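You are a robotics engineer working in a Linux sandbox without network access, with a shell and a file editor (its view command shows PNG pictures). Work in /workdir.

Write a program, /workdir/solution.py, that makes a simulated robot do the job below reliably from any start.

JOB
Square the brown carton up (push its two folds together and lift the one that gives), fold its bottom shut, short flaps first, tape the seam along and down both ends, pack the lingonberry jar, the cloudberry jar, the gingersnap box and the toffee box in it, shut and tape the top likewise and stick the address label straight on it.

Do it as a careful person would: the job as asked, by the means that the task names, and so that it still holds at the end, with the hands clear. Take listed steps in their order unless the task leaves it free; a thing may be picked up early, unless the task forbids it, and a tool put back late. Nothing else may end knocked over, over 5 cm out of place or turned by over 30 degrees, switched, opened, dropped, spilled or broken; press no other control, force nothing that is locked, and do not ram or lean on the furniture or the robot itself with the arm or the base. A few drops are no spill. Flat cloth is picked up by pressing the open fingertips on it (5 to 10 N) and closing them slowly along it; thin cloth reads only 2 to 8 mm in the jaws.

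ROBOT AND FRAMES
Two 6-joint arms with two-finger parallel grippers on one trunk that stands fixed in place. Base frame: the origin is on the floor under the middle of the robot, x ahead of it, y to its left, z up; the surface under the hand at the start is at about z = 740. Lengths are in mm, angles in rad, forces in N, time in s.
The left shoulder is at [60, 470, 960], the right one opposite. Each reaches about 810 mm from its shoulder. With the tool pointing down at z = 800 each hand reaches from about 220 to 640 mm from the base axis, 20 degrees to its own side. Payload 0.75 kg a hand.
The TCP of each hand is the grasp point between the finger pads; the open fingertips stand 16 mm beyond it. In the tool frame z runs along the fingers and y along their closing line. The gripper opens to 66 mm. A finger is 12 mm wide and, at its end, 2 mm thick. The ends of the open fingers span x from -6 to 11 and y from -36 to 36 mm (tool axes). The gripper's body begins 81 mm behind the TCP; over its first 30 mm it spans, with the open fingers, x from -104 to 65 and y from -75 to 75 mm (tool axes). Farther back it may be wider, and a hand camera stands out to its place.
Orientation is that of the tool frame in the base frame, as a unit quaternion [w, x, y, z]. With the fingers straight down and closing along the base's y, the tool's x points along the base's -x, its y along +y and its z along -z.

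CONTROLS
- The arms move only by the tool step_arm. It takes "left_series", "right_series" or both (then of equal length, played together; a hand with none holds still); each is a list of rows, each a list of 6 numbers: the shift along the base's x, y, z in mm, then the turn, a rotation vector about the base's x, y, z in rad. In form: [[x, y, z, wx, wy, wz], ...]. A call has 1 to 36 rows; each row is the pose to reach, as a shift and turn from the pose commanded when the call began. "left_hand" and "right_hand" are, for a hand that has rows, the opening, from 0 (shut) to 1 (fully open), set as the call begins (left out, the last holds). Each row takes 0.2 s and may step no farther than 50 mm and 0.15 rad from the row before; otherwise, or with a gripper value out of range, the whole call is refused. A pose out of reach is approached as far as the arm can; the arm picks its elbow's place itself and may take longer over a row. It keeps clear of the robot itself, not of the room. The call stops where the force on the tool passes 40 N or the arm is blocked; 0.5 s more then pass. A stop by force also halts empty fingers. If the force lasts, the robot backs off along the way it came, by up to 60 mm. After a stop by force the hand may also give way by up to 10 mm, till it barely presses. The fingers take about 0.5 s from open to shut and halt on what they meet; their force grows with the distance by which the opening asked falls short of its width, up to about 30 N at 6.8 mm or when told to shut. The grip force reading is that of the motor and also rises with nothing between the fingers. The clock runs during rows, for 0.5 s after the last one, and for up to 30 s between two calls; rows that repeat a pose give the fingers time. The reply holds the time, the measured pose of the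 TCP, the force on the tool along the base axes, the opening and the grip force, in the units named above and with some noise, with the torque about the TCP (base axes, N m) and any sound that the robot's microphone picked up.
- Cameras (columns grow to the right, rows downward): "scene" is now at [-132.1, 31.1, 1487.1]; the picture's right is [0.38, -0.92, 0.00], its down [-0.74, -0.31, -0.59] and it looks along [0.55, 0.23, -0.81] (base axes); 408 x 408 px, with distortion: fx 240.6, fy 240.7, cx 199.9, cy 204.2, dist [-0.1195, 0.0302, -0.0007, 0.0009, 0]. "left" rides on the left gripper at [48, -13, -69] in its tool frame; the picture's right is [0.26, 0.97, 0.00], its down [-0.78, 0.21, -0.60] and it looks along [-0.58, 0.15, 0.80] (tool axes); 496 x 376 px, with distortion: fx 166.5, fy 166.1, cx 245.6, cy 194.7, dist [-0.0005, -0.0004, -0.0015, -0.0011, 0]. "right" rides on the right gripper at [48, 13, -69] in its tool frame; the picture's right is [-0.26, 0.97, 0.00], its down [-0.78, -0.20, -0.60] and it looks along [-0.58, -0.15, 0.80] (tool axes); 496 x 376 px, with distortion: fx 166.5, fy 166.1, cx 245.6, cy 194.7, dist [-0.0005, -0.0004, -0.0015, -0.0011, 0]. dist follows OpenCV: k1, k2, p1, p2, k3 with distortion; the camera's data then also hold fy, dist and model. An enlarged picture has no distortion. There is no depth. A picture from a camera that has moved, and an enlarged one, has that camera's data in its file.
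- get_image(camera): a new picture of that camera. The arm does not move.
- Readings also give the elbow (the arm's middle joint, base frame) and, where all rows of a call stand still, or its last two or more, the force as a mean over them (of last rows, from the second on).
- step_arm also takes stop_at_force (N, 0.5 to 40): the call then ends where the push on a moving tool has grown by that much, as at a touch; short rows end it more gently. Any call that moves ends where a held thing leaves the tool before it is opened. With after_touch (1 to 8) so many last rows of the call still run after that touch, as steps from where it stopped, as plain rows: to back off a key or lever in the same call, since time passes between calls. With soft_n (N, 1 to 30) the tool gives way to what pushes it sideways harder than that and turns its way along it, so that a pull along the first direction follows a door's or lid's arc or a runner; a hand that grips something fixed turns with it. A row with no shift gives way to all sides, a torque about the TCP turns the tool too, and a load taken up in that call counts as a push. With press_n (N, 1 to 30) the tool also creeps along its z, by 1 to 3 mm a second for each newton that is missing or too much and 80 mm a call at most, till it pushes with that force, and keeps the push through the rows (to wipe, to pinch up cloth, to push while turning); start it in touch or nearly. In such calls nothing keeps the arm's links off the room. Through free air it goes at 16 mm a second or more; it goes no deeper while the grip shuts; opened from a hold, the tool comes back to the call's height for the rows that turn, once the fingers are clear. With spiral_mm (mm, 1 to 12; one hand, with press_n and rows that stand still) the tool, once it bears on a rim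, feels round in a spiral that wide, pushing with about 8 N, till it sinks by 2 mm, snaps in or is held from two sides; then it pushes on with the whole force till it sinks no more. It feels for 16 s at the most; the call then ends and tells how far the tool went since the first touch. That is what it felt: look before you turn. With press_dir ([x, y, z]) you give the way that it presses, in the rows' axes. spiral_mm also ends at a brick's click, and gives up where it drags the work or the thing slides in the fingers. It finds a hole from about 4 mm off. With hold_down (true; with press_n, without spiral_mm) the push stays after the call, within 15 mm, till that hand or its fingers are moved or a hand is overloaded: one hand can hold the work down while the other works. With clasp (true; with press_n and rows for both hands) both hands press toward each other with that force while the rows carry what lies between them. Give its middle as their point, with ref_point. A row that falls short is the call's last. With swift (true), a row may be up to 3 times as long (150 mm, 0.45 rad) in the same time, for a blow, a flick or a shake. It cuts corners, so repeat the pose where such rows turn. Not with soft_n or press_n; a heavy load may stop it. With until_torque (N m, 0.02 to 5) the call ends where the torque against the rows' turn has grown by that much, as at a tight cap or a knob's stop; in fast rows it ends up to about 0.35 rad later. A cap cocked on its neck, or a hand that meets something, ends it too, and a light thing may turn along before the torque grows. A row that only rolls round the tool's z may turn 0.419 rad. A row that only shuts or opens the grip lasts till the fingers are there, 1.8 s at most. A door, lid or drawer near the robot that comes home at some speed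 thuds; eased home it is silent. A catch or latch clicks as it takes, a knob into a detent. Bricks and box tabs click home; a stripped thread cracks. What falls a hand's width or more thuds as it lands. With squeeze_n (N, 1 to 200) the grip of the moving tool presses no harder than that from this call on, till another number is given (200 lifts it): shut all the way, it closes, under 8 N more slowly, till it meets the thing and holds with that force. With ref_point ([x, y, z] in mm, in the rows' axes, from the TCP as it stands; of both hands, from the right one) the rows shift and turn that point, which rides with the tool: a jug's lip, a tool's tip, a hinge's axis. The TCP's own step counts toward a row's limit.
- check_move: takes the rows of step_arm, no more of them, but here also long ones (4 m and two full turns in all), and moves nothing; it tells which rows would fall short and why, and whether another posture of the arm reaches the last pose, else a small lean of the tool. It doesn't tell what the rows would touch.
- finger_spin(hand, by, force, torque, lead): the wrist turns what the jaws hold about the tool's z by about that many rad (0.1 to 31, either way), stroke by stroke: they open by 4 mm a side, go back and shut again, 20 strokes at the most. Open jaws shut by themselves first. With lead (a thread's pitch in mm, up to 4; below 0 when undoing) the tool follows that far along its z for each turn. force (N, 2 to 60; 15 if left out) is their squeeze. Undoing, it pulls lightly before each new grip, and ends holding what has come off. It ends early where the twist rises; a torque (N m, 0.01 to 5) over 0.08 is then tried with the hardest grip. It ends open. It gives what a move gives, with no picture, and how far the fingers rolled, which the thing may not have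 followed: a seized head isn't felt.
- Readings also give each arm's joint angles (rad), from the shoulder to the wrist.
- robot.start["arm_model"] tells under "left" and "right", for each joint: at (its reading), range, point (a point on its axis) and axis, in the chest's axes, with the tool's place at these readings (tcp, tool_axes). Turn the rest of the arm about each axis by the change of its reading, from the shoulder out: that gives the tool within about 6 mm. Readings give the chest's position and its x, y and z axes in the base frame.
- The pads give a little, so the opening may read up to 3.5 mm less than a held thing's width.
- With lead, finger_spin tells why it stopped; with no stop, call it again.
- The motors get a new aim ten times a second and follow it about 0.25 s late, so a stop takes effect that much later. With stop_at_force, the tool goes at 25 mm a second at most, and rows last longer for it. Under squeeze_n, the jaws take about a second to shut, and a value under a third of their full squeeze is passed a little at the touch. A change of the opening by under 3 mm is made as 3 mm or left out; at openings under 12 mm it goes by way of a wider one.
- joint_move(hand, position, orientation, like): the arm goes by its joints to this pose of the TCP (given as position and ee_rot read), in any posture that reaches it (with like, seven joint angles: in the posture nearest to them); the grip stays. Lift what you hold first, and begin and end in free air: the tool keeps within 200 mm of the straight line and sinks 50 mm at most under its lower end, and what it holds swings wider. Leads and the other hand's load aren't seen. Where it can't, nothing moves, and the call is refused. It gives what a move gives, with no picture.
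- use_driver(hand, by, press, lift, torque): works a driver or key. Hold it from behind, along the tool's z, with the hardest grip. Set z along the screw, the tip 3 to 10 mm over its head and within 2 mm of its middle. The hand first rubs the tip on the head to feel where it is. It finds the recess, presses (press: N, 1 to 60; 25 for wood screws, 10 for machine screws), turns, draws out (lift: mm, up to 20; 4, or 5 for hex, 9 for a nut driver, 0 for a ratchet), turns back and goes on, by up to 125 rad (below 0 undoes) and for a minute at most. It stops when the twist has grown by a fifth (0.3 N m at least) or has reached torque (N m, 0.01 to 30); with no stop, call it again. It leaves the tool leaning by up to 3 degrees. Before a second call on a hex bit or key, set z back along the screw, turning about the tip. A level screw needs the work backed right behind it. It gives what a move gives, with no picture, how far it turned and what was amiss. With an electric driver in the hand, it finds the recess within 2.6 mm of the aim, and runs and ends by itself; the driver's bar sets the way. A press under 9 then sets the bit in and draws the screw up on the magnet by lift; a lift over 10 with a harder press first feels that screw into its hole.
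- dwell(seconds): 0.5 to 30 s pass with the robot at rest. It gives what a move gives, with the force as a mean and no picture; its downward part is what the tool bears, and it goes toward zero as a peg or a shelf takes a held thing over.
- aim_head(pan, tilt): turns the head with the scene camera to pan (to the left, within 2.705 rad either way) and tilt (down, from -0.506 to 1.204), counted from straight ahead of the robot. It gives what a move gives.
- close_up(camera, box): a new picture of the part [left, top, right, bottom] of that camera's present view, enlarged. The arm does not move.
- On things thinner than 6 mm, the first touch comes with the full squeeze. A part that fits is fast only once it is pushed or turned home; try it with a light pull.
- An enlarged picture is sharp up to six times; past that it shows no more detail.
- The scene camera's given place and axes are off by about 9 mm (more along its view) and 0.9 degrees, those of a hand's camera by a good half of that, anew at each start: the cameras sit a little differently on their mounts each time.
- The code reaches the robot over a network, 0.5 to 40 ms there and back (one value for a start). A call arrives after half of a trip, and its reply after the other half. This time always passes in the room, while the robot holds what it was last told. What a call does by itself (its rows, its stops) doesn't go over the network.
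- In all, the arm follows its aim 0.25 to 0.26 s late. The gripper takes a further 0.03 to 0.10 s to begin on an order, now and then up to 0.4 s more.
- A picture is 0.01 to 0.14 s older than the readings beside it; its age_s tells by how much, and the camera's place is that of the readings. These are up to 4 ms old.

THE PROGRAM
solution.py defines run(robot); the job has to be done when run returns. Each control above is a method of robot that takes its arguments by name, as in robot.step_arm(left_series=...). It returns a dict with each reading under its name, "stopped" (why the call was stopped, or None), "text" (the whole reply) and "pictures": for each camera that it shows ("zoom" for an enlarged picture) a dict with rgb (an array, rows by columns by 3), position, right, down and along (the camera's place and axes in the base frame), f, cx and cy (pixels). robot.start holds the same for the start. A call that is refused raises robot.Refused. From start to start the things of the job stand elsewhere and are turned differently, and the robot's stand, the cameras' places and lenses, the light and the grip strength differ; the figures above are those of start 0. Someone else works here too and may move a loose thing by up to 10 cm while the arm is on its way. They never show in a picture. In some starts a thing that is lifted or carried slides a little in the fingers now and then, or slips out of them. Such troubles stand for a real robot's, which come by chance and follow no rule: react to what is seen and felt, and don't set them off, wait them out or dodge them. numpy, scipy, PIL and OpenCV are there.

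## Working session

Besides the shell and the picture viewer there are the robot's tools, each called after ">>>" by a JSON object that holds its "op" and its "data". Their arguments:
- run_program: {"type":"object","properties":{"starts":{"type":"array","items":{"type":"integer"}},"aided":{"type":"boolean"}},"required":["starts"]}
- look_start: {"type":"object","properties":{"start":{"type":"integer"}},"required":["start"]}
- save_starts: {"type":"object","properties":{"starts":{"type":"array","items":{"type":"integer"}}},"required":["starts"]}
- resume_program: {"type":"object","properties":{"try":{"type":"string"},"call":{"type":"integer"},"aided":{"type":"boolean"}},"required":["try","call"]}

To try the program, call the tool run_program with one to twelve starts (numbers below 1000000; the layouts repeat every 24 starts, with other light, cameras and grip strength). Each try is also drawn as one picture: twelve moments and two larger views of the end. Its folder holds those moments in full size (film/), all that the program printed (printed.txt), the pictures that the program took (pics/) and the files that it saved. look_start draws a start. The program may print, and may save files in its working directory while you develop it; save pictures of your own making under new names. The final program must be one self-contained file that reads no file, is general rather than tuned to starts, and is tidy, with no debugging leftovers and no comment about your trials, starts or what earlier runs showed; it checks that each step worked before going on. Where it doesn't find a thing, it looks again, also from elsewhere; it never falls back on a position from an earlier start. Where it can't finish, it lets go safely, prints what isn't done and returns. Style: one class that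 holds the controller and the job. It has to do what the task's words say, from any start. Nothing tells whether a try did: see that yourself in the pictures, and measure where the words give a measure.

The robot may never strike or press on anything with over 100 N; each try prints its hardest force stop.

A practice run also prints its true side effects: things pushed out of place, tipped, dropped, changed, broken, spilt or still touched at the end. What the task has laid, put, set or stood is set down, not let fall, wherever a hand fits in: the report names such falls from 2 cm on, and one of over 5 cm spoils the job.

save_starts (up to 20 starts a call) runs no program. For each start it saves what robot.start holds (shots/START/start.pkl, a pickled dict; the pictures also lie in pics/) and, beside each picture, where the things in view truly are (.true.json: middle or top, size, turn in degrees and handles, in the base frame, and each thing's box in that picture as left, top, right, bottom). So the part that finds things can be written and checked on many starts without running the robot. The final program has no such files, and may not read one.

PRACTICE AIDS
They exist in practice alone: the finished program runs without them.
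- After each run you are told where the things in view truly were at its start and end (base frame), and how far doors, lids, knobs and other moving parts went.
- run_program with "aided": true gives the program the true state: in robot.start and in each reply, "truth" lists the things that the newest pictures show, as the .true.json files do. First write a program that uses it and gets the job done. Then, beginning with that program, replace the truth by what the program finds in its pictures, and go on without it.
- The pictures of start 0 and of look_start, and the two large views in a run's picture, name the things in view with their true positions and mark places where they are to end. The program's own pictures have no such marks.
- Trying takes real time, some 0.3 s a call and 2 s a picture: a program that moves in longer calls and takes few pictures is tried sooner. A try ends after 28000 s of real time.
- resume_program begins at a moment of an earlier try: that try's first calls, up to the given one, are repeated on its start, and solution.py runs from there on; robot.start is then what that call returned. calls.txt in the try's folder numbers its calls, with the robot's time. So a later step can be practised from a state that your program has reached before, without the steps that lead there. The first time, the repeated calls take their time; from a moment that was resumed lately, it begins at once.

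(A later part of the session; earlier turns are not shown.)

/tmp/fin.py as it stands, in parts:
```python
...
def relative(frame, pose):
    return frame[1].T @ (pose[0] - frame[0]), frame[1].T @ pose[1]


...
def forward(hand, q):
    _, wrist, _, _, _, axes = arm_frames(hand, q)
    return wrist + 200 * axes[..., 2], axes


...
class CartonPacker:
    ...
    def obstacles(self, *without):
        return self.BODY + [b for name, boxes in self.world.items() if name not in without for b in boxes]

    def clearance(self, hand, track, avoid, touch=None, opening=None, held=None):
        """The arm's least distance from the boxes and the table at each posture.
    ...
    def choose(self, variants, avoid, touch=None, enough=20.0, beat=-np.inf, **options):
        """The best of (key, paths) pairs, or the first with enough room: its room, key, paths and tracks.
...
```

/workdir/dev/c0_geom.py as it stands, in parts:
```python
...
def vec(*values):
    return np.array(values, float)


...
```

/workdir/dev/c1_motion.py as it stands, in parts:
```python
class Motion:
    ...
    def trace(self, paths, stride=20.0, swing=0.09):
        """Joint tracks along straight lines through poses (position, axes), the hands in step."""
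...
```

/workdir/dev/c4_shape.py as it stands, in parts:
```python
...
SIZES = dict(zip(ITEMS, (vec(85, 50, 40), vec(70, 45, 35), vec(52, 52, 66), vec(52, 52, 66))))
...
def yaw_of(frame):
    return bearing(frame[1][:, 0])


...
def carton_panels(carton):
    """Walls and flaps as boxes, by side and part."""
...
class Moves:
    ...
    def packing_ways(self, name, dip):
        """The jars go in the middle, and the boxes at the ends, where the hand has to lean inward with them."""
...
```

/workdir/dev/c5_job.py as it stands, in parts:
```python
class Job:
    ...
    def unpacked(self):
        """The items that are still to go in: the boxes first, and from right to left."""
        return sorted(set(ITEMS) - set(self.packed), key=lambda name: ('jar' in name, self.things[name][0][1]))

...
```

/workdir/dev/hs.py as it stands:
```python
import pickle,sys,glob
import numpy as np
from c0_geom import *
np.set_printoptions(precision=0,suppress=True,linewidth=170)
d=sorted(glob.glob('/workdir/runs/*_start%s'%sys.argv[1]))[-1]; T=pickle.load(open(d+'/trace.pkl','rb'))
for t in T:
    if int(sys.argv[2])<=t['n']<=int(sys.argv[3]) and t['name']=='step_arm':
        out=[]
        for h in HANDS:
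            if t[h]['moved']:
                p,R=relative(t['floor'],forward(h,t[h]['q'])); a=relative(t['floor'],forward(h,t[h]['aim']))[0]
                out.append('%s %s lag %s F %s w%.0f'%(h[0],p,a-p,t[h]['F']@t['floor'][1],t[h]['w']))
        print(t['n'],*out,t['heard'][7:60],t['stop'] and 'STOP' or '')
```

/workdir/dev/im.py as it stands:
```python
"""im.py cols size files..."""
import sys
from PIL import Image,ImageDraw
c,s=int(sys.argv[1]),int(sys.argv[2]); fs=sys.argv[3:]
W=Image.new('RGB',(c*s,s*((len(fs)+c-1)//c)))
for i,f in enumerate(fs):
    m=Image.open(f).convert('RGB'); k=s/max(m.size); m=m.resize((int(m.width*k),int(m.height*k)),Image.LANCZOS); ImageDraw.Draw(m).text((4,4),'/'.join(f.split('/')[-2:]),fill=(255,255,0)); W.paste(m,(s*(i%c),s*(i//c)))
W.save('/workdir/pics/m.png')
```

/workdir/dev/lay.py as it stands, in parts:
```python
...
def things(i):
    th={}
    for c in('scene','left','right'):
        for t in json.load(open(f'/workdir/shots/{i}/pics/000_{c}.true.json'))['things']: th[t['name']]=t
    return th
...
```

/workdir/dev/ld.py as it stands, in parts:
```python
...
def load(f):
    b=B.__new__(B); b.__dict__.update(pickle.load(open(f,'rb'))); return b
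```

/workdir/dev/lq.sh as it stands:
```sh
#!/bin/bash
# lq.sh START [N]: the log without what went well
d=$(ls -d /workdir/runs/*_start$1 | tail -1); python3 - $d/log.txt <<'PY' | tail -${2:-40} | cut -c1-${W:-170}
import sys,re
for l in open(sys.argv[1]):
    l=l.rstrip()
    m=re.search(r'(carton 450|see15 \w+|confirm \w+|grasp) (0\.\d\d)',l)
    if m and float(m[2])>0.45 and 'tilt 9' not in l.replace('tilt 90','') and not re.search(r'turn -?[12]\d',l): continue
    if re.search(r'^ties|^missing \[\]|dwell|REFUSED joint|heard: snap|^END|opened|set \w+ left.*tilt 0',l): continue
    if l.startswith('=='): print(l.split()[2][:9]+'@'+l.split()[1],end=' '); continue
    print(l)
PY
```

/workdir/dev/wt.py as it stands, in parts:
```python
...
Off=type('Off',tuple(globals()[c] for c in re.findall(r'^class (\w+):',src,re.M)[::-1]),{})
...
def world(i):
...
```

>>> {"op": "run_program", "data": {"starts": [144,145,146,148], "aided": true}}

```text
start 144: the program ran to its end; ended at 715 s after 404 calls; force stops 0; side effects: none; picture: runs/114_start144/film.png
truly, at the start (base frame, mm): brown carton middle [310.0, -20.0, 742.0], turned -90.0 degrees; lingonberry jar middle [322.0, 435.0, 781.0], turned -98.0 degrees; brown carton inside top [265.0, -20.0, 813.0], turned -90.0 degrees; cloudberry jar middle [307.0, 326.0, 781.0], turned -98.0 degrees; gingersnap box middle [236.0, 447.0, 768.0], turned -98.0 degrees; toffee box middle [221.0, 338.0, 765.0], turned -98.0 degrees; address label middle [434.0, 280.0, 815.0], turned -90.0 degrees; blue tape gun middle [330.0, -360.0, 769.0], turned 5.0 degrees; yellow t-shirt middle [557.0, -569.0, 781.0], its own corners (two of the hem, then the upper outer ends) [[561.0, -633.0, 745.0],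 [561.0, -580.0, 745.0], [661.0, -548.0, 745.0], [482.0, -626.0, 745.0]], the middle of its top edge [569.0, -503.0, 746.0], 18% lying open; washing tub middle [570.0, -577.0, 775.0], turned 0.0 degrees; preserve board middle [273.0, 386.0, 744.0], turned -98.0 degrees; label feeder middle [460.0, 280.0, 777.0], turned -90.0 degrees; brown carton right top flap middle [392.0, -190.0, 744.0], turned to -0.0 degrees (shut 90.0, open 0.0); brown carton right wall middle [310.0, -190.0, 744.0], turned to 2.0 degrees (shut 90.0, open 0.0); brown carton back top flap middle [396.0, -160.0, 751.0], turned to 0.0 degrees (shut 90.0, open 0.0); brown carton back wall middle [310.0, -160.0, 751.0], turned to 178.0 degrees (shut 90.0, open 0.0)
truly, at the end (base frame, mm): brown carton middle [423.0, -103.0, 792.0], turned -53.0 degrees; lingonberry jar middle [322.0, 434.0, 781.0], turned -98.0 degrees; brown carton inside top [365.0, -146.0, 748.0], turned -53.0 degrees; cloudberry jar middle [303.0, 153.0, 773.0], turned -123.0 degrees; gingersnap box middle [236.0, 446.0, 768.0], turned -98.0 degrees; toffee box middle [217.0, 337.0, 765.0], turned -95.0 degrees; address label middle [434.0, 280.0, 815.0], turned -90.0 degrees; blue tape gun middle [321.0, -353.0, 769.0], turned 18.0 degrees; preserve board middle [273.0, 386.0, 744.0], turned -98.0 degrees; brown carton right top flap middle [428.0, -229.0, 875.0], turned to -1.4 degrees (shut 90.0, open 0.0); brown carton back top flap middle [284.0, -210.0, 858.0], turned to -64.5 degrees (shut 90.0, open 0.0); yellow t-shirt middle [557.0, -569.0, 781.0], its own corners (two of the hem, then the upper outer ends) [[561.0, -633.0, 745.0], [561.0, -580.0, 745.0], [661.0, -548.0, 745.0], [482.0, -626.0, 745.0]], the middle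 of its top edge [569.0, -503.0, 746.0], 18% lying open; label feeder middle [460.0, 280.0, 777.0], turned -90.0 degrees; washing tub middle [570.0, -577.0, 775.0], turned 0.0 degrees; brown carton right wall middle [427.0, -229.0, 792.0], turned to 88.7 degrees (shut 90.0, open 0.0); brown carton back wall middle [309.0, -191.0, 792.0], turned to 91.3 degrees (shut 90.0, open 0.0)
truly, parts that move: brown carton right top flap turns from 90 (shut) to 0 (open) degrees: -0 at the start, -4.5 to -0 on the way, -1.4 at the end; brown carton right wall turns from 90 (shut) to 0 (open) degrees: 2 at the start, 2 to 88.7 on the way, 88.7 at the end; brown carton back top flap turns from 90 (shut) to 0 (open) degrees: 0 at the start, -112.3 to 4.4 on the way, -64.5 at the end; brown carton back wall turns from 90 (shut) to 0 (open) degrees: 178 at the start, 45 to 178 on the way, 91.3 at the end; brown carton back bottom flap turns from 90 (shut) to 0 (open) degrees: 0 at the start, -1.7 to 90.6 on the way, 90.1 at the end; brown carton left wall turns from 90 (shut) to 0 (open) degrees: 2 at the start, 2 to 135.1 on the way, 88.7 at the end; brown carton front top flap turns from 90 (shut) to 0 (open) degrees: 0 at the start, -104.2 to 1.9 on the way, -59.6 at the end; brown carton left top flap turns from 90 (shut) to 0 (open) degrees: 0 at the start, 0 to 0.2 on the way, 0.2 at the end
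EXC Refused('-3 is not a number from 0 to 408') [('enlarged', 482), ('call', 2537), ('call', 298), ('call', 67), ('_answer', 53)]

start 145: the program ran to its end; ended at 995 s after 541 calls; force stops 9, the hardest at 48 N; side effects: none; picture: runs/114_start145/film.png
truly, at the start (base frame, mm): brown carton middle [383.0, -115.0, 742.0], turned -77.0 degrees; lingonberry jar middle [315.0, 186.0, 781.0], turned 110.0 degrees; brown carton inside top [340.0, -125.0, 813.0], turned -77.0 degrees; cloudberry jar middle [277.0, 290.0, 781.0], turned 110.0 degrees; gingersnap box middle [397.0, 216.0, 768.0], turned 110.0 degrees; toffee box middle [359.0, 320.0, 765.0], turned 110.0 degrees; address label middle [506.0, 215.0, 815.0], turned -88.0 degrees; preserve board middle [336.0, 253.0, 744.0], turned 110.0 degrees; label feeder middle [532.0, 216.0, 777.0], turned -88.0 degrees; brown carton left bottom flap middle [296.0, -104.0, 748.0], turned to 0.0 degrees (shut 90.0, open 0.0); brown carton left wall middle [377.0, -86.0, 748.0], turned to 2.0 degrees (shut 90.0, open 0.0); brown carton front bottom flap middle [299.0, -134.0, 742.0], turned to 0.0 degrees (shut 90.0, open 0.0); brown carton left top flap middle [457.0, -67.0, 748.0], turned to 0.0 degrees (shut 90.0, open 0.0); brown carton front top flap middle [467.0, -95.0, 742.0], turned to 0.0 degrees (shut 90.0, open 0.0); brown carton back bottom flap middle [331.0, -271.0, 751.0], turned to 0.0 degrees (shut 90.0, open 0.0); brown carton back wall middle [415.0, -251.0, 751.0], turned to 178.0 degrees (shut 90.0, open 0.0)
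truly, at the end (base frame, mm): brown carton middle [393.0, -3.0, 792.0], turned -54.0 degrees; lingonberry jar middle [390.0, -45.0, 807.0], turned -135.0 degrees; brown carton inside top [335.0, -45.0, 748.0], turned -54.0 degrees; cloudberry jar middle [318.0, -76.0, 797.0], turned 90.0 degrees; gingersnap box middle [395.0, -96.0, 767.0], turned -143.0 degrees; toffee box middle [356.0, -22.0, 761.0], turned -142.0 degrees; address label middle [506.0, 215.0, 815.0], turned -88.0 degrees; blue tape gun middle [393.0, -446.0, 769.0], turned 15.0 degrees; preserve board middle [336.0, 252.0, 744.0], turned 110.0 degrees
truly, parts that move: brown carton left bottom flap turns from 90 (shut) to 0 (open) degrees: 0 at the start, 0 to 150.6 on the way, 89.7 at the end; brown carton left wall turns from 90 (shut) to 0 (open) degrees: 2 at the start, 2 to 135.1 on the way, 88.6 at the end; brown carton front bottom flap turns from 90 (shut) to 0 (open) degrees: 0 at the start, -1.5 to 90.5 on the way, 90 at the end; brown carton left top flap turns from 90 (shut) to 0 (open) degrees: 0 at the start, -4.3 to 130.1 on the way, 77.5 at the end; brown carton front top flap turns from 90 (shut) to 0 (open) degrees: 0 at the start, -102.4 to 2.3 on the way, -57.4 at the end; brown carton back bottom flap turns from 90 (shut) to 0 (open) degrees: 0 at the start, -1.5 to 90.6 on the way, 90 at the end; brown carton back wall turns from 90 (shut) to 0 (open) degrees: 178 at the start, 45 to 178 on the way, 91.4 at the end; brown carton back top flap turns from 90 (shut) to 0 (open) degrees: 0 at the start, -114.5 to 4.1 on the way, -65 at the end
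END

start 146: the program ran to its end; ended at 929 s after 508 calls; force stops 4, the hardest at 47 N; side effects: parcel back is still touched; picture: runs/114_start146/film.png
truly, at the start (base frame, mm): brown carton middle [416.0, -94.0, 742.0], turned -120.0 degrees; lingonberry jar middle [385.0, 278.0, 781.0], turned -94.0 degrees; brown carton inside top [377.0, -71.0, 813.0], turned -120.0 degrees; cloudberry jar middle [376.0, 168.0, 781.0], turned -94.0 degrees; gingersnap box middle [298.0, 285.0, 768.0], turned -94.0 degrees; toffee box middle [290.0, 175.0, 765.0], turned -94.0 degrees; address label middle [508.0, 156.0, 815.0], turned -106.0 degrees; brown carton left bottom flap middle [360.0, -26.0, 748.0], turned to 0.0 degrees (shut 90.0, open 0.0); brown carton front bottom flap middle [341.0, -50.0, 742.0], turned to 0.0 degrees (shut 90.0, open 0.0); brown carton left wall middle [431.0, -68.0, 748.0], turned to 2.0 degrees (shut 90.0, open 0.0); brown carton back bottom flap middle [270.0, -171.0, 751.0], turned to 0.0 degrees (shut 90.0, open 0.0); brown carton back wall middle [345.0, -215.0, 751.0], turned to 178.0 degrees (shut 90.0, open 0.0); brown carton left top flap middle [502.0, -110.0, 748.0], turned to 0.0 degrees (shut 90.0, open 0.0); brown carton front top flap middle [490.0, -138.0, 742.0], turned to 0.0 degrees (shut 90.0, open 0.0); preserve board middle [339.0, 227.0, 744.0], turned -94.0 degrees; brown carton back top flap middle [419.0, -258.0, 751.0], turned to 0.0 degrees (shut 90.0, open 0.0)
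truly, at the end (base frame, mm): brown carton middle [343.0, 2.0, 792.0], turned -43.0 degrees; lingonberry jar middle [276.0, -86.0, 813.0], turned -156.0 degrees; cloudberry jar middle [329.0, -31.0, 816.0], turned -142.0 degrees; gingersnap box middle [303.0, -34.0, 763.0], turned 49.0 degrees; toffee box middle [369.0, -81.0, 765.0], turned 55.0 degrees; address label middle [508.0, 156.0, 815.0], turned -106.0 degrees; blue tape gun middle [412.0, -446.0, 769.0], turned 7.0 degrees
truly, parts that move: brown carton left bottom flap turns from 90 (shut) to 0 (open) degrees: 0 at the start, 0 to 143.1 on the way, 89.7 at the end; brown carton front bottom flap turns from 90 (shut) to 0 (open) degrees: 0 at the start, -1.7 to 90.5 on the way, 90 at the end; brown carton left wall turns from 90 (shut) to 0 (open) degrees: 2 at the start, 2 to 135 on the way, 88.2 at the end; brown carton back bottom flap turns from 90 (shut) to 0 (open) degrees: 0 at the start, -1.4 to 90.6 on the way, 90 at the end; brown carton back wall turns from 90 (shut) to 0 (open) degrees: 178 at the start, 45 to 178 on the way, 91.8 at the end; brown carton left top flap turns from 90 (shut) to 0 (open) degrees: 0 at the start, 0 to 130.8 on the way, 75.4 at the end; brown carton front top flap turns from 90 (shut) to 0 (open) degrees: 0 at the start, -103 to 2.7 on the way, -58.2 at the end; brown carton back top flap turns from 90 (shut) to 0 (open) degrees: 0 at the start, -114.7 to 4.9 on the way, -65.3 at the end
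EXC KeyError('mishaps') [('run', 2692), ('run', 2710), ('run', 2011), ('do_job', 1997), ('let_everything_go', 2668)]

start 148: the program ran to its end; ended at 1335 s after 730 calls; force stops 2, the hardest at 40 N; side effects: parcel back is still touched; parcel back top is still touched; parcel front top is still touched; parcel gun is still touched; picture: runs/114_start148/film.png
truly, at the start (base frame, mm): brown carton middle [468.0, 2.0, 742.0], turned -96.0 degrees; lingonberry jar middle [381.0, 371.0, 781.0], turned -86.0 degrees; brown carton inside top [423.0, 6.0, 813.0], turned -96.0 degrees; cloudberry jar middle [389.0, 261.0, 781.0], turned -86.0 degrees; gingersnap box middle [294.0, 364.0, 768.0], turned -86.0 degrees; toffee box middle [303.0, 255.0, 765.0], turned -86.0 degrees; address label middle [507.0, 249.0, 815.0], turned -78.0 degrees; brown carton left bottom flap middle [389.0, 41.0, 748.0], turned to 0.0 degrees (shut 90.0, open 0.0); brown carton front bottom flap middle [382.0, 11.0, 742.0], turned to 0.0 degrees (shut 90.0, open 0.0); brown carton back bottom flap middle [366.0, -128.0, 751.0], turned to 0.0 degrees (shut 90.0, open 0.0); preserve board middle [343.0, 313.0, 744.0], turned -86.0 degrees; brown carton left wall middle [471.0, 31.0, 748.0], turned to 2.0 degrees (shut 90.0, open 0.0); brown carton back wall middle [452.0, -138.0, 751.0], turned to 178.0 degrees (shut 90.0, open 0.0); label feeder middle [532.0, 254.0, 777.0], turned -78.0 degrees; brown carton left top flap middle [553.0, 22.0, 748.0], turned to 0.0 degrees (shut 90.0, open 0.0); brown carton front top flap middle [553.0, -8.0, 742.0], turned to 0.0 degrees (shut 90.0, open 0.0)
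truly, at the end (base frame, mm): brown carton middle [342.0, 24.0, 792.0], turned -45.0 degrees; lingonberry jar middle [274.0, -66.0, 809.0], turned -166.0 degrees; address label middle [507.0, 249.0, 815.0], turned -78.0 degrees; brown carton back top flap middle [271.0, -57.0, 847.0], turned to 84.0 degrees (shut 90.0, open 0.0); brown carton front top flap middle [317.0, -1.0, 843.0], turned to 89.6 degrees (shut 90.0, open 0.0); brown carton left top flap middle [248.0, 18.0, 839.0], turned to 89.7 degrees (shut 90.0, open 0.0); blue tape gun middle [358.0, -94.0, 975.0], turned 134.0 degrees; brown carton right top flap middle [340.0, -77.0, 839.0], turned to 89.6 degrees (shut 90.0, open 0.0); brown carton back wall middle [246.0, -83.0, 792.0], turned to 92.8 degrees (shut 90.0, open 0.0); brown carton left wall middle [221.0, 42.0, 792.0], turned to 87.2 degrees (shut 90.0, open 0.0); preserve board middle [343.0, 313.0, 744.0], turned -86.0 degrees; label feeder middle [532.0, 254.0, 777.0], turned -78.0 degrees; parcel leaflet middle [741.0, -147.0, 873.0], turned -83.0 degrees
truly, parts that move: brown carton left bottom flap turns from 90 (shut) to 0 (open) degrees: 0 at the start, 0 to 155.6 on the way, 89.7 at the end; brown carton front bottom flap turns from 90 (shut) to 0 (open) degrees: 0 at the start, -2.2 to 90.4 on the way, 89.8 at the end; brown carton back bottom flap turns from 90 (shut) to 0 (open) degrees: 0 at the start, -1.9 to 90.5 on the way, 89.9 at the end; brown carton left wall turns from 90 (shut) to 0 (open) degrees: 2 at the start, 2 to 135 on the way, 87.2 at the end; brown carton back wall turns from 90 (shut) to 0 (open) degrees: 178 at the start, 45 to 178 on the way, 92.8 at the end; brown carton left top flap turns from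 90 (shut) to 0 (open) degrees: 0 at the start, -0.7 to 130.5 on the way, 89.7 at the end; brown carton front top flap turns from 90 (shut) to 0 (open) degrees: 0 at the start, -106.7 to 90.4 on the way, 89.6 at the end; brown carton right bottom flap turns from 90 (shut) to 0 (open) degrees: -0 at the start, -0 to 158.1 on the way, 89.7 at the end
EXC KeyError('mishaps') [('run', 2692), ('run', 2710), ('run', 2011), ('do_job', 1997), ('let_everything_go', 2668)]
```

```bash
cd /workdir/dev; for s in 144 145 146 148; do echo "--- $s"; W=130 ./lq.sh $s 34; done
```

```text
--- 144
   toffee b 0.53 [-12.2   1.1] 0.4;== 42 drag 55s cpu 34 plan 18
drag@57 square_up@72 square_up@97    pick square the carton up 8 {'left': (25, 66, 38), 'right': (25, 62, 0)}
stand_up@135    pick turn the carton 2 {'left': (48, -20, -20), 'right': (48, 0, -20)}
stand_up@144    pick carry the carton -1 1
stand_up@158 fold_shor@170 fold_long@180 tape@195    pick take the tape gun 0 (12, 12)
199    confirm gun 0.45 [ 321. -357.] [-1.  0.  0.] 1 tilt 0
201    confirm gun 0.39 [ 322. -356.] [0. 1. 0.] 0 tilt 0
   pick put the tape gun back 0 (12, 12)
roll_over@279    pick clasp the carton 8 {'left': (0, 56), 'right': (55, 33)}
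stand_up@308 stand_up@319 splay@331 pack@339 pack@356 Mishap: the hand has not got the toffee box.
pack@378 Mishap: the hand has not got the toffee box.
397    see15 toffee 0.45 [204. 338.] [-1. -1.  0.] 0 tilt 0
pack@400 401    see15 toffee 0.45 [204. 338.] [-1. -1.  0.] 0 tilt 0
403    see150 toffee 0.44 [204. 338.] [-1. -1.  0.] 0 tilt 0
REFUSED close_up -3 is not a number from 0 to 408
EXC Refused('-3 is not a number from 0 to 408') [('enlarged', 482), ('call', 2537), ('call', 298), ('call', 67), ('_answer', 53)]
--- 145
drag@42 square_up@56 stand_up@93 stand_up@102    pick carry the carton 7 1
fold_shor@116 fold_long@126 tape@141 145    confirm gun 0.43 [ 378. -453.] [-9. -1.  0.] 0 tilt 0
147    confirm gun 0.36 [ 377. -454.] [-10.  -2.   0.] 0 tilt 0
206   grasp 0.39 turn -10 err [ -5. -20.  29.] w 22.7
roll_over@223 stand_up@252    pick carry the carton 7 9
splay@264 pack@272 pack@289 294    confirm ginger 0.20 [298.  14.] [-40. -27.   0.] 6 tilt 0
295    confirm ginger 0.14 [287.  23.] [-68. -27.   0.] 4 tilt 0
Mishap: the hand has come down on the gingersnap box.
308    see15 ginger 0.11 [305.  19.] [-62. -37.   0.] 0 tilt 0
310    see150 ginger 0.80 [365.  56.] [-1.  0.  0.] 0 tilt 0
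pack@313 Mishap: the hand has not got the gingersnap box.
pack@335 354    set ginger right [62. 20. 27.] -91 tilt 0
pack@357 pack@375 392    set toffee right [-56.  22.  21.] -90 tilt 0
394   packed toffee 0.44
pack@395 pack@414 STOP 425 stopped in row 4 (right hand): the force on the tool passed its limit at 40 N (the reading
429    set lingon right [ 5. 49. 69.] -89 tilt 13
pack@432 pack@449 STOP 462 stopped in row 4 (right hand): the force on the tool passed its limit at 40 N (the reading
466    set cloudb right [ -3. -27.  63.] 138 tilt 28
fold_shor@469 STOP 474 stopped in row 3 (right hand): the force on the tool passed its limit at 48 N (the reading
fold_shor@480 STOP 485 stopped in row 3 (right hand): the force on the tool passed its limit at 48 N (the reading
fold_shor@491 STOP 496 stopped in row 4 (right hand): the force on the tool passed its limit at 47 N (the reading
STOP 497 stopped in row 5 (right hand): the force on the tool passed its limit at 40 N (the reading
Mishap: the left or the right hand is held up.
fold_shor@508 STOP 513 stopped in row 4 (right hand): the force on the tool passed its limit at 47 N (the reading
fold_shor@519 STOP 524 stopped in row 3 (right hand): the force on the tool passed its limit at 48 N (the reading
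fold_shor@530 STOP 534 stopped in row 16 (left hand): the force on the tool passed its limit at 40 N (the reading
fold_shor@541 Not done: shut and tape the top, stick the label on.
--- 146
drag@42 square_up@56    pick square the carton up 4 {'left': (25, 62, 38), 'right': (25, 62, 0)}
STOP 85 stopped in row 3 (left hand): the force on the tool passed its limit at 40 N (the readings
95 159s carton 450 0.19 [441. -60.] -68 lean -2 [ -5. -10.   4.   1.] | err [-138.   -1.] 2 tilt 0 lean 85 [0. 0. 0. 0.]
97 159s carton 800 0.59 [ 492. -189.] -69 lean 85 [-8. -6.  4.  3.] | err [0. 3.] 1 tilt 0 lean 85 [0. 0. 0. 0.]
stand_up@97    pick carry the carton 6 1
stand_up@111 fold_shor@123 fold_long@133 tape@148 152    confirm gun 0.42 [ 418. -447.] [-1. -1.  0.] 1 tilt 0
154    confirm gun 0.33 [ 412. -448.] [-6. -2.  0.] 1 tilt 0
160   grasp 0.41 turn -0 err [ 4. -6.  2.] w 22.3
213   grasp 0.34 turn -13 err [ -1. -23.  30.] w 23.0
213   grasp 0.34 turn -13 err [ -1. -23.  30.] w 23.0
218   grasp 0.67 turn -14 err [ 2. -1.  1.] w 21.8
roll_over@230    pick clasp the carton 7 {'left': (0, 56), 'right': (90, 33)}
stand_up@259 stand_up@266 splay@280 pack@288 293    confirm toffee 0.45 [291. 178.] [1. 1. 0.] 0 tilt 0
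pack@304 Mishap: the hand has come down on the toffee box.
pack@325 pack@340 357    set toffee right [54. 21. 25.] 88 tilt 0
359   packed toffee 0.46
pack@360 pack@377 392    set ginger right [-62.  11.  25.] 90 tilt 4
394   packed ginger 0.41
pack@395 pack@411 STOP 422 stopped in row 4 (right hand): the force on the tool passed its limit at 40 N (the reading
426    set cloudb right [-7. 35. 76.] -99 tilt 0
pack@429 pack@445 STOP 456 stopped in row 4 (right hand): the force on the tool passed its limit at 40 N (the reading
460    set lingon right [ -6. -38.  74.] -116 tilt 20
fold_shor@463    pick fold the short flaps 6 {'left': (-22,), 'right': (0,)}
STOP 467 stopped in row 19 (right hand): the force on the tool passed its limit at 47 N (the readin
fold_shor@474    pick fold the short flaps -8 {'left': (-22,), 'right': (0,)}
Mishap: there is no room to fold the short flaps.
fold_shor@485    pick fold the short flaps -8 {'left': (-22,), 'right': (0,)}
Mishap: there is no room to fold the short flaps.
fold_shor@496    pick fold the short flaps -8 {'left': (-22,), 'right': (0,)}
Mishap: there is no room to fold the short flaps.
fold_shor@507    pick fold the short flaps -8 {'left': (-22,), 'right': (0,)}
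Mishap: there is no room to fold the short flaps.
EXC KeyError('mishaps') [('run', 2692), ('run', 2710), ('run', 2011), ('do_job', 1997), ('let_everything_go', 2668)]
--- 148
drag@42 square_up@55    pick square the carton up 5 {'left': (25, 66, 0), 'right': (25, 62, 0)}
stand_up@95    pick carry the carton 4 0
  >> 98 right hand out of reach, approached as far as the arm can: row 4 (row 4: the arm would meet the robot's body; short by 4.0
stand_up@107    pick carry the carton 7 1
fold_shor@118 fold_long@128 tape@143 147    confirm gun 0.41 [ 401. -357.] [-0. -1.  0.] 1 tilt 0
149    confirm gun 0.33 [ 400. -359.] [-1. -3.  0.] 0 tilt 0
  >> 210 right hand out of reach, approached as far as the arm can: row 6 (row 6: the arm can't take that pose from this posture; 
roll_over@227    pick clasp the carton 4 {'left': (0, 56), 'right': (70, 33)}
stand_up@256 splay@272 pack@280 pack@297 Mishap: the hand has come down on the toffee box.
  >> 308 right hand out of reach, approached as far as the arm can: row 1 (row 1: the arm can't take that pose from this posture; 
pack@320 Mishap: the hand has come down on the toffee box.
pack@341 359    set toffee right [56. -7. 25.] -91 tilt 0
pack@363 pack@380 396    set ginger right [-60.  22.  25.] 89 tilt 4
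398   packed ginger 0.44
pack@399 pack@416 STOP 427 stopped in row 3 (right hand): the force on the tool passed its limit at 40 N (the reading
431    set lingon right [-4. 47. 76.] 54 tilt 4
pack@434 pack@451 pack@468 pack@485 STOP 497 stopped in row 4 (right hand): the force on the tool passed its limit at 40 N (the re
501    set cloudb right [ -5. -30.  70.] -125 tilt 29
fold_shor@504 fold_long@514 529 985s carton 800 0.49 [295. -30.] -44 lean 93 [38. 84. 42. 90.] | err [3. 1.] 1 tilt 90 lean 93 [38
tape@529 532    confirm gun 0.43 [ 389. -348.] [-1. -2.  0.] 1 tilt 0
535    confirm gun 0.32 [ 384. -351.] [-6. -5.  0.] 0 tilt 0
  >> 544 right hand out of reach, approached as far as the arm can: row 4 (row 4: the arm can't take that pose from this posture; 
Mishap: the tape does not run.
tape@601 604    confirm gun 0.42 [ 396. -347.] [-1. -2.  0.] 0 tilt 0
606    confirm gun 0.34 [ 396. -348.] [-0. -2.  0.] 0 tilt 0
Mishap: the tape does not run.
tape@672    pick take the tape gun 6 (6, 6)
676    confirm gun 0.44 [ 395. -350.] [-0. -1.  0.] 1 tilt 0
678    confirm gun 0.32 [ 394. -352.] [-2. -3.  0.] 0 tilt 0
Mishap: the tape does not run.
EXC KeyError('mishaps') [('run', 2692), ('run', 2710), ('run', 2011), ('do_job', 1997), ('let_everything_go', 2668)]
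```

```bash
cd /workdir/dev; cat > wi.py <<'EOF'
from wt import *
def state(f):
    b=Off(); b.__dict__.update(pickle.load(open(f,'rb'))); return b
if __name__=='__main__':
  for f in sys.argv[1:]:
    b=state(f); name=b.unpacked()[0]; c=b.carton
    sides=[x for (_,part),x in carton_panels(c).items() if part!='lower']
    print(f[8:],name,c['floor'][0][:2],round(yaw_of(c['floor'])),c['upper'].round(),[(dip,round(r[0]),relative(c['floor'],r[1])[0].round(),round(yaw_of(relative(c['floor'],r[1])))) for dip in (78,85,70,62) for r in [b.choose(b.packing_ways(name,dip),b.obstacles('carton',name)+sides,[],6,bends={'right':1},openings={'right':SIZES[name][1]+8},held={'right':[]})]])
EOF
python3 wi.py ../runs/114_start145/at414.pkl ../runs/114_start146/at411.pkl ../runs/114_start148/at416.pkl $(ls ../runs/108_start140/at4[0-4]*.pkl); python3 hs.py 145 420 429; python3 im.py 3 400 ../runs/114_start145/s429_set.png ../runs/114_start145/s432_carton.png  ../runs/114_start145/s469_carton.png
```

```text
114_start145/at414.pkl lingonberry jar [324.3 -94.9] -47 [-71.   1. -57.  71.] [(78, 0, array([-0., 32., 38.]), 90), (85, 0, array([-0., 32., 38.]), 90), (70, -1, array([-0., 32., 38.]), 90), (62, -2, array([-0., 32., 38.]), 90)]
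114_start146/at411.pkl cloudberry jar [332.3 -94.4] -42 [-69.   1. -60.  74.] [(78, -1, array([ 0., 32., 38.]), 90), (85, 0, array([ 0., 32., 38.]), 90), (70, -2, array([ 0., 32., 38.]), 90), (62, -1, array([ 0., 32., 38.]), 90)]
114_start148/at416.pkl lingonberry jar [325.7 -90.6] -44 [-66.  -0. -60.  70.] [(78, -2, array([-0., 32., 38.]), 90), (85, -2, array([-0., 32., 38.]), 90), (70, -2, array([-0., 32., 38.]), 90), (62, -2, array([-0., 32., 38.]), 90)]
108_start140/at416.pkl lingonberry jar [ 362.3 -141.7] -53 [-67.   1. -57.  -0.] [(78, -3, array([  0., -32.,  38.]), 90), (85, -3, array([  0., -32.,  38.]), 90), (70, -3, array([  0., -32.,  38.]), 90), (62, -3, array([  0., -32.,  38.]), 90)]
108_start140/at433.pkl lingonberry jar [ 362.3 -141.7] -53 [-67.   1. -57.  -0.] [(78, -3, array([  0., -32.,  38.]), 90), (85, -3, array([  0., -32.,  38.]), 90), (70, -3, array([  0., -32.,  38.]), 90), (62, -3, array([  0., -32.,  38.]), 90)]
420 r [-155.   37.   55.] lag [ 0. -0. -1.] F [-2.  4.  5.] w64  
421 r [-155.   37.   55.] lag [ 0. -0. -1.] F [-5.  8.  7.] w50  
422 r [-155.   35.  126.] lag [1. 2. 3.] F [ 1. -2. -9.] w42  
423 r [ -0.  31. 240.] lag [0. 1. 4.] F [-4. 18.  1.] w42  
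424 r [ 1. 40. 98.] lag [ -1.  -8. -27.] F [ 2. -8. 31.] w42  
425 r [  2.  42. 100.] lag [ -2. -10. -29.] F [ 2. -4.  4.] w42  STOP
426 r [ 1. 45. 98.] lag [ -1. -13. -39.] F [ 4. -8. 31.] w42  
427 r [ 0. 37. 69.] lag [ -0.  -5. -10.] F [ 1. -1.  4.] w62  
428 r [ -1.  36. 253.] lag [ 1. -4. -9.] F [-0. -1. -7.] w62  
```

View /workdir/pics/m.png

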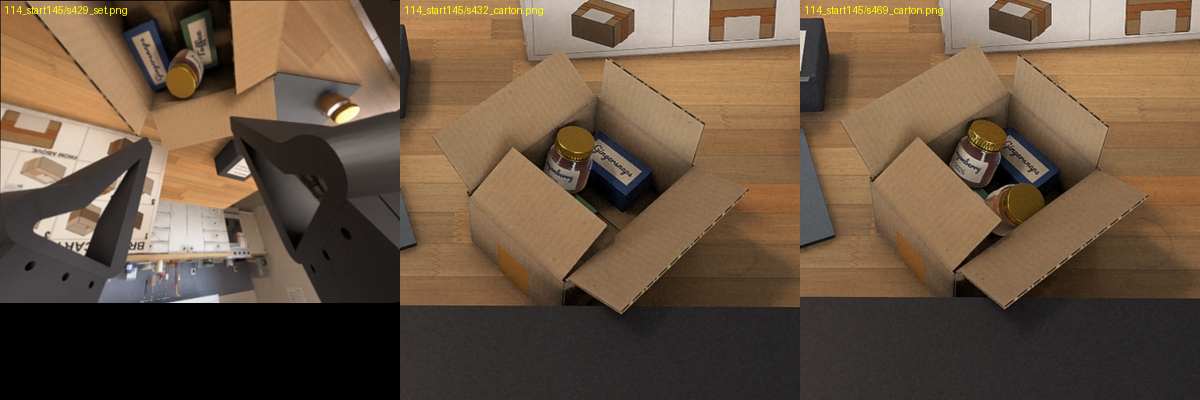

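```bash
cd /workdir/dev; sed -n '/^== 264/,/^== 432/p' ../runs/114_start145/log.txt | grep "carton\|==" | cut -c1-130; python3 hs.py 145 385 392;  python3 im.py 3 400 ../runs/114_start145/s357_carton.png ../runs/114_start145/s392_set.png  ../runs/114_start145/s395_carton.png
```

```text
== 264 splay 502s cpu 37
272 526s carton 450 0.50 [ 359. -149.] -52 lean 92 [-71.   2. -56.  -1.] | err [ 0. -1.] 0 tilt 90 lean 92 [-66.  -0. -58.  -0.]
== 272 pack 526s cpu 38
== 289 pack 557s cpu 38
305 578s carton 450 0.52 [ 355. -134.] -46 lean 91 [-67.   2. -57.  26.] | err [-1. -1.] 0 tilt 90 lean 92 [-66.  -0. -58.  27.]
== 313 pack 578s cpu 41
329 601s carton 450 0.52 [ 355. -134.] -47 lean 91 [-67.   2. -57.  26.] | err [-1. -1.] -0 tilt 90 lean 92 [-66.  -0. -58.  27.]
== 335 pack 601s cpu 43
357 646s carton 450 0.51 [ 356. -133.] -46 lean 91 [-67.   2. -57.  26.] | err [-0. -0.] 0 tilt 90 lean 92 [-66.  -0. -58.  27.]
== 357 pack 646s cpu 45
== 375 pack 680s cpu 46
395 720s carton 450 0.49 [324. -95.] -47 lean 92 [-71.   1. -57.  71.] | err [ 0. -1.] 0 tilt 90 lean 92 [-65.  -2. -58.  66.]
== 395 pack 720s cpu 48
== 414 pack 751s cpu 48
432 784s carton 450 0.50 [312. -75.] -48 lean 92 [-72.   1. -56.  73.] | err [-1. -0.] -0 tilt 90 lean 92 [-65.  -2. -58.  66.]
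== 432 pack 784s cpu 49
385 r [-52.  20. 225.] lag [-0.  5.  2.] F [-2.  2.  5.] w44  
386 r [-49.  24.  55.] lag [-3.  1. -1.] F [-2.  4.  6.] w44  
387 r [-51.  24.  52.] lag [-1.  1.  2.] F [  0. -14.   4.] w44  
388 r [-52.  26.  53.] lag [-1. -1.  2.] F [  1. -13.   2.] w44  
389 r [-54.  30.  50.] lag [ 2. -5. -8.] F [  0. -10.  12.] w44  
390 r [-53.  31.  50.] lag [ 0. -6. -8.] F [ 2. -9. 13.] w50  
391 r [-51.  23. 224.] lag [-2.  2.  3.] F [ 0. -1. -7.] w55  
```

View /workdir/pics/m.png

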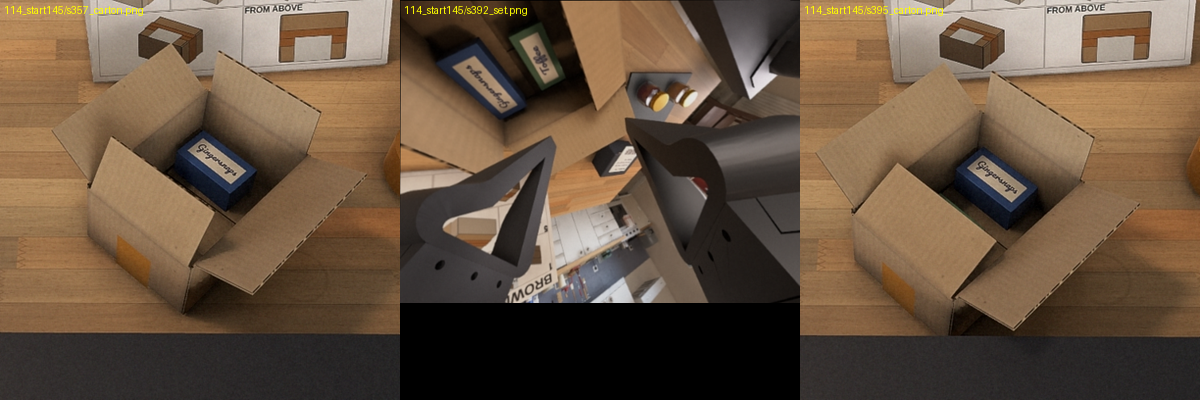

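```bash
cd /workdir/dev; for a in "145 289 305" "146 304 325" "148 297 320"; do set -- $a; sed -n "/^== $2/,/^== $3/p" ../runs/114_start$1/log.txt | cut -c1-130 | head -7; done; python3 hs.py 145 291 298;python3 hs.py 146 306 312; python3 im.py 3 400 ../runs/114_start145/s295_thing.png ../runs/114_start145/s29[6-9]_mishap.png  ../runs/114_start146/s3[01]?_mishap.png ../runs/114_start148/s30?_mishap.png ../runs/114_start145/s290_thing.png ../runs/114_start146/s305_thing.png
```

```text
== 289 pack 557s cpu 38
290    see15 ginger 0.79 [284.  13.] [-2. -0.  0.] -1 tilt 0
292    confirm ginger 0.75 [285.  15.] [-1.  1.  0.] -1 tilt 0
294    confirm ginger 0.20 [298.  14.] [-40. -27.   0.] 6 tilt 0
295    confirm ginger 0.14 [287.  23.] [-68. -27.   0.] 4 tilt 0
Mishap: the hand has come down on the gingersnap box.
305 578s carton 450 0.52 [ 355. -134.] -46 lean 91 [-67.   2. -57.  26.] | err [-1. -1.] 0 tilt 90 lean 92 [-66.  -0. -58.  27.]
== 304 pack 601s cpu 52
305    see15 toffee 0.80 [299.  14.] [ 1. -1.  0.] 0 tilt 0
307    confirm toffee 0.77 [301.  13.] [ 3. -2.  0.] 1 tilt 0
309    confirm toffee 0.67 [301.  13.] [ 4. -1.  0.] 0 tilt 0
Mishap: the hand has come down on the toffee box.
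319 622s carton 450 0.58 [ 374. -127.] -41 lean 91 [-69.   2. -59.  26.] | err [3. 2.] 0 tilt 90 lean 92 [-66.  -0. -58.  28.]
320    see15 gun 0.85 [ 413. -442.] [-1.  1.  0.] 0 tilt 0
== 297 pack 575s cpu 50
298    see15 toffee 0.82 [308.  26.] [ 1. -0.  0.] 1 tilt 0
300    confirm toffee 0.71 [308.  27.] [ 1. -0.  0.] 0 tilt 0
304    confirm toffee 0.67 [308.  26.] [ 1. -0.  0.] 0 tilt 0
Mishap: the hand has come down on the toffee box.
  >> 308 right hand out of reach, approached as far as the arm can: row 1 (row 1: the arm can't take that pose from this posture; 
314 600s carton 450 0.57 [ 364. -144.] -52 lean 93 [-66.   1. -59.  -0.] | err [2. 2.] 0 tilt 90 lean 93 [-64.  -0. -61.  -0.]
291 r [-175.   42.  112.] lag [ 0. -2. -4.] F [  8. -12.   1.] w62  
293 r [-175.   39.   68.] lag [-0.  2.  1.] F [-2.  4.  4.] w62  
296 r [-179.   49.   59.] lag [  4.  -8. -26.] F [-3.  2. 24.] w62  
298 l [-567.  359.  348.] lag [1. 2. 2.] F [ 0. -2. -1.] w66  
306 r [-164.   46.  106.] lag [ 2.  0. -3.] F [  7. -13.   1.] w56  
308 r [-158.   46.   64.] lag [-1.  1. -0.] F [-3.  5.  4.] w56  
310 r [-160.   56.   54.] lag [ -0.  -9. -26.] F [ 3. -9. 24.] w57  
312 l [-563.  356.  352.] lag [ 1. -0. -2.] F [ 1.  4. -1.] w66  
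```

View /workdir/pics/m.png

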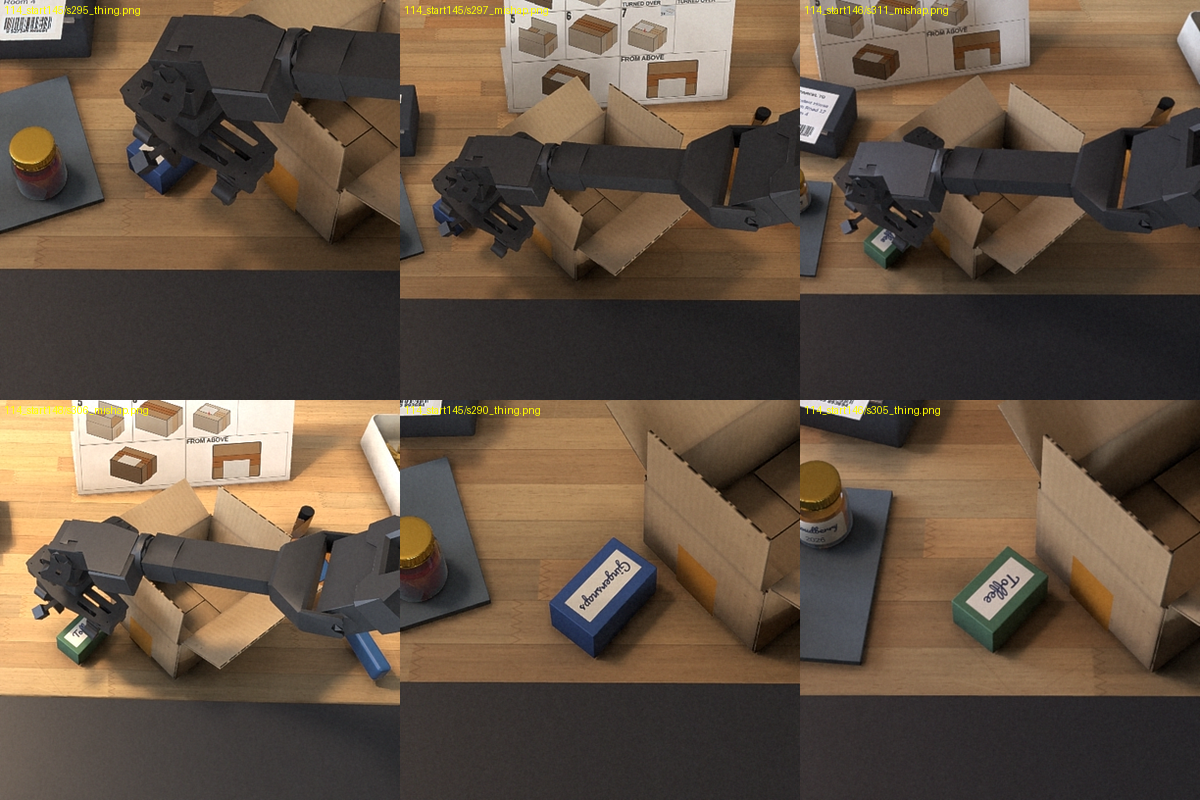

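```bash
cd /workdir/dev; cat > cd1.py <<'EOF'
from wi import *
for run,at,n,name in(('114_start146','at304',310,'toffee box'),('114_start148','at297',305,'toffee box'),('114_start145','at289',296,'gingersnap box')):
    b=state(f'../runs/{run}/{at}.pkl'); T={t['n']:t for t in pickle.load(open(f'../runs/{run}/trace.pkl','rb'))}
    f=b.things[name]; w=SIZES[name][1]+12
    for k in(n-2,n):
      if k in T:
        for kind in('q','aim'):
            q=T[k]['right'][kind]; p,R=forward('right',q)
            print(run,k,kind,'tips',[((p+R@vec(4.7,s*w/2,16)-f[0])@f[1]).round() for s in(1,-1)],'z',(R[:,2]@b.carton['floor'][1]*100).round(),'x',(R[:,0]@b.carton['floor'][1]*100).round(),'clear',b.clearance('right',[q],b.world['carton'],[],w,[]).round())
EOF
python3 cd1.py; python3 im.py 3 420 ../runs/114_start146/s307_thing.png ../runs/114_start146/s309_thing.png ../runs/114_start148/s304_thing.png
```

```text
114_start146 308 q tips [array([ 2., 27., 30.]), array([  2., -30.,  30.])] z [ 20.   5. -98.] x [-96. -20. -21.] clear [7.]
114_start146 308 aim tips [array([ 1., 28., 30.]), array([  1., -29.,  30.])] z [ 20.   4. -98.] x [-96. -20. -21.] clear [8.]
114_start146 310 q tips [array([ 3., 37., 21.]), array([  3., -20.,  18.])] z [ 20.   9. -98.] x [-96. -19. -21.] clear [7.]
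114_start146 310 aim tips [array([ 1., 28., -6.]), array([  1., -29.,  -6.])] z [ 20.   4. -98.] x [-96. -20. -21.] clear [8.]
114_start148 303 q tips [array([ 5., 30., 30.]), array([  5., -27.,  30.])] z [   8.    2. -100.] x [-97. -23.  -9.] clear [4.]
114_start148 303 aim tips [array([ 5., 31., 30.]), array([  5., -26.,  30.])] z [   8.    2. -100.] x [-97. -23.  -9.] clear [4.]
114_start148 305 q tips [array([ 6., 43., 26.]), array([  7., -14.,  22.])] z [  8.   8. -99.] x [-97. -24.  -9.] clear [4.]
114_start148 305 aim tips [array([ 5., 31., -6.]), array([  5., -26.,  -6.])] z [   8.    2. -100.] x [-97. -23.  -9.] clear [4.]
114_start145 296 q tips [array([-6., 40., 24.]), array([ -6., -22.,  21.])] z [  7.   8. -99.] x [-97. -21.  -9.] clear [4.]
114_start145 296 aim tips [array([-3., 30., -3.]), array([ -3., -32.,  -3.])] z [   9.    2. -100.] x [-97. -21.  -9.] clear [7.]
```

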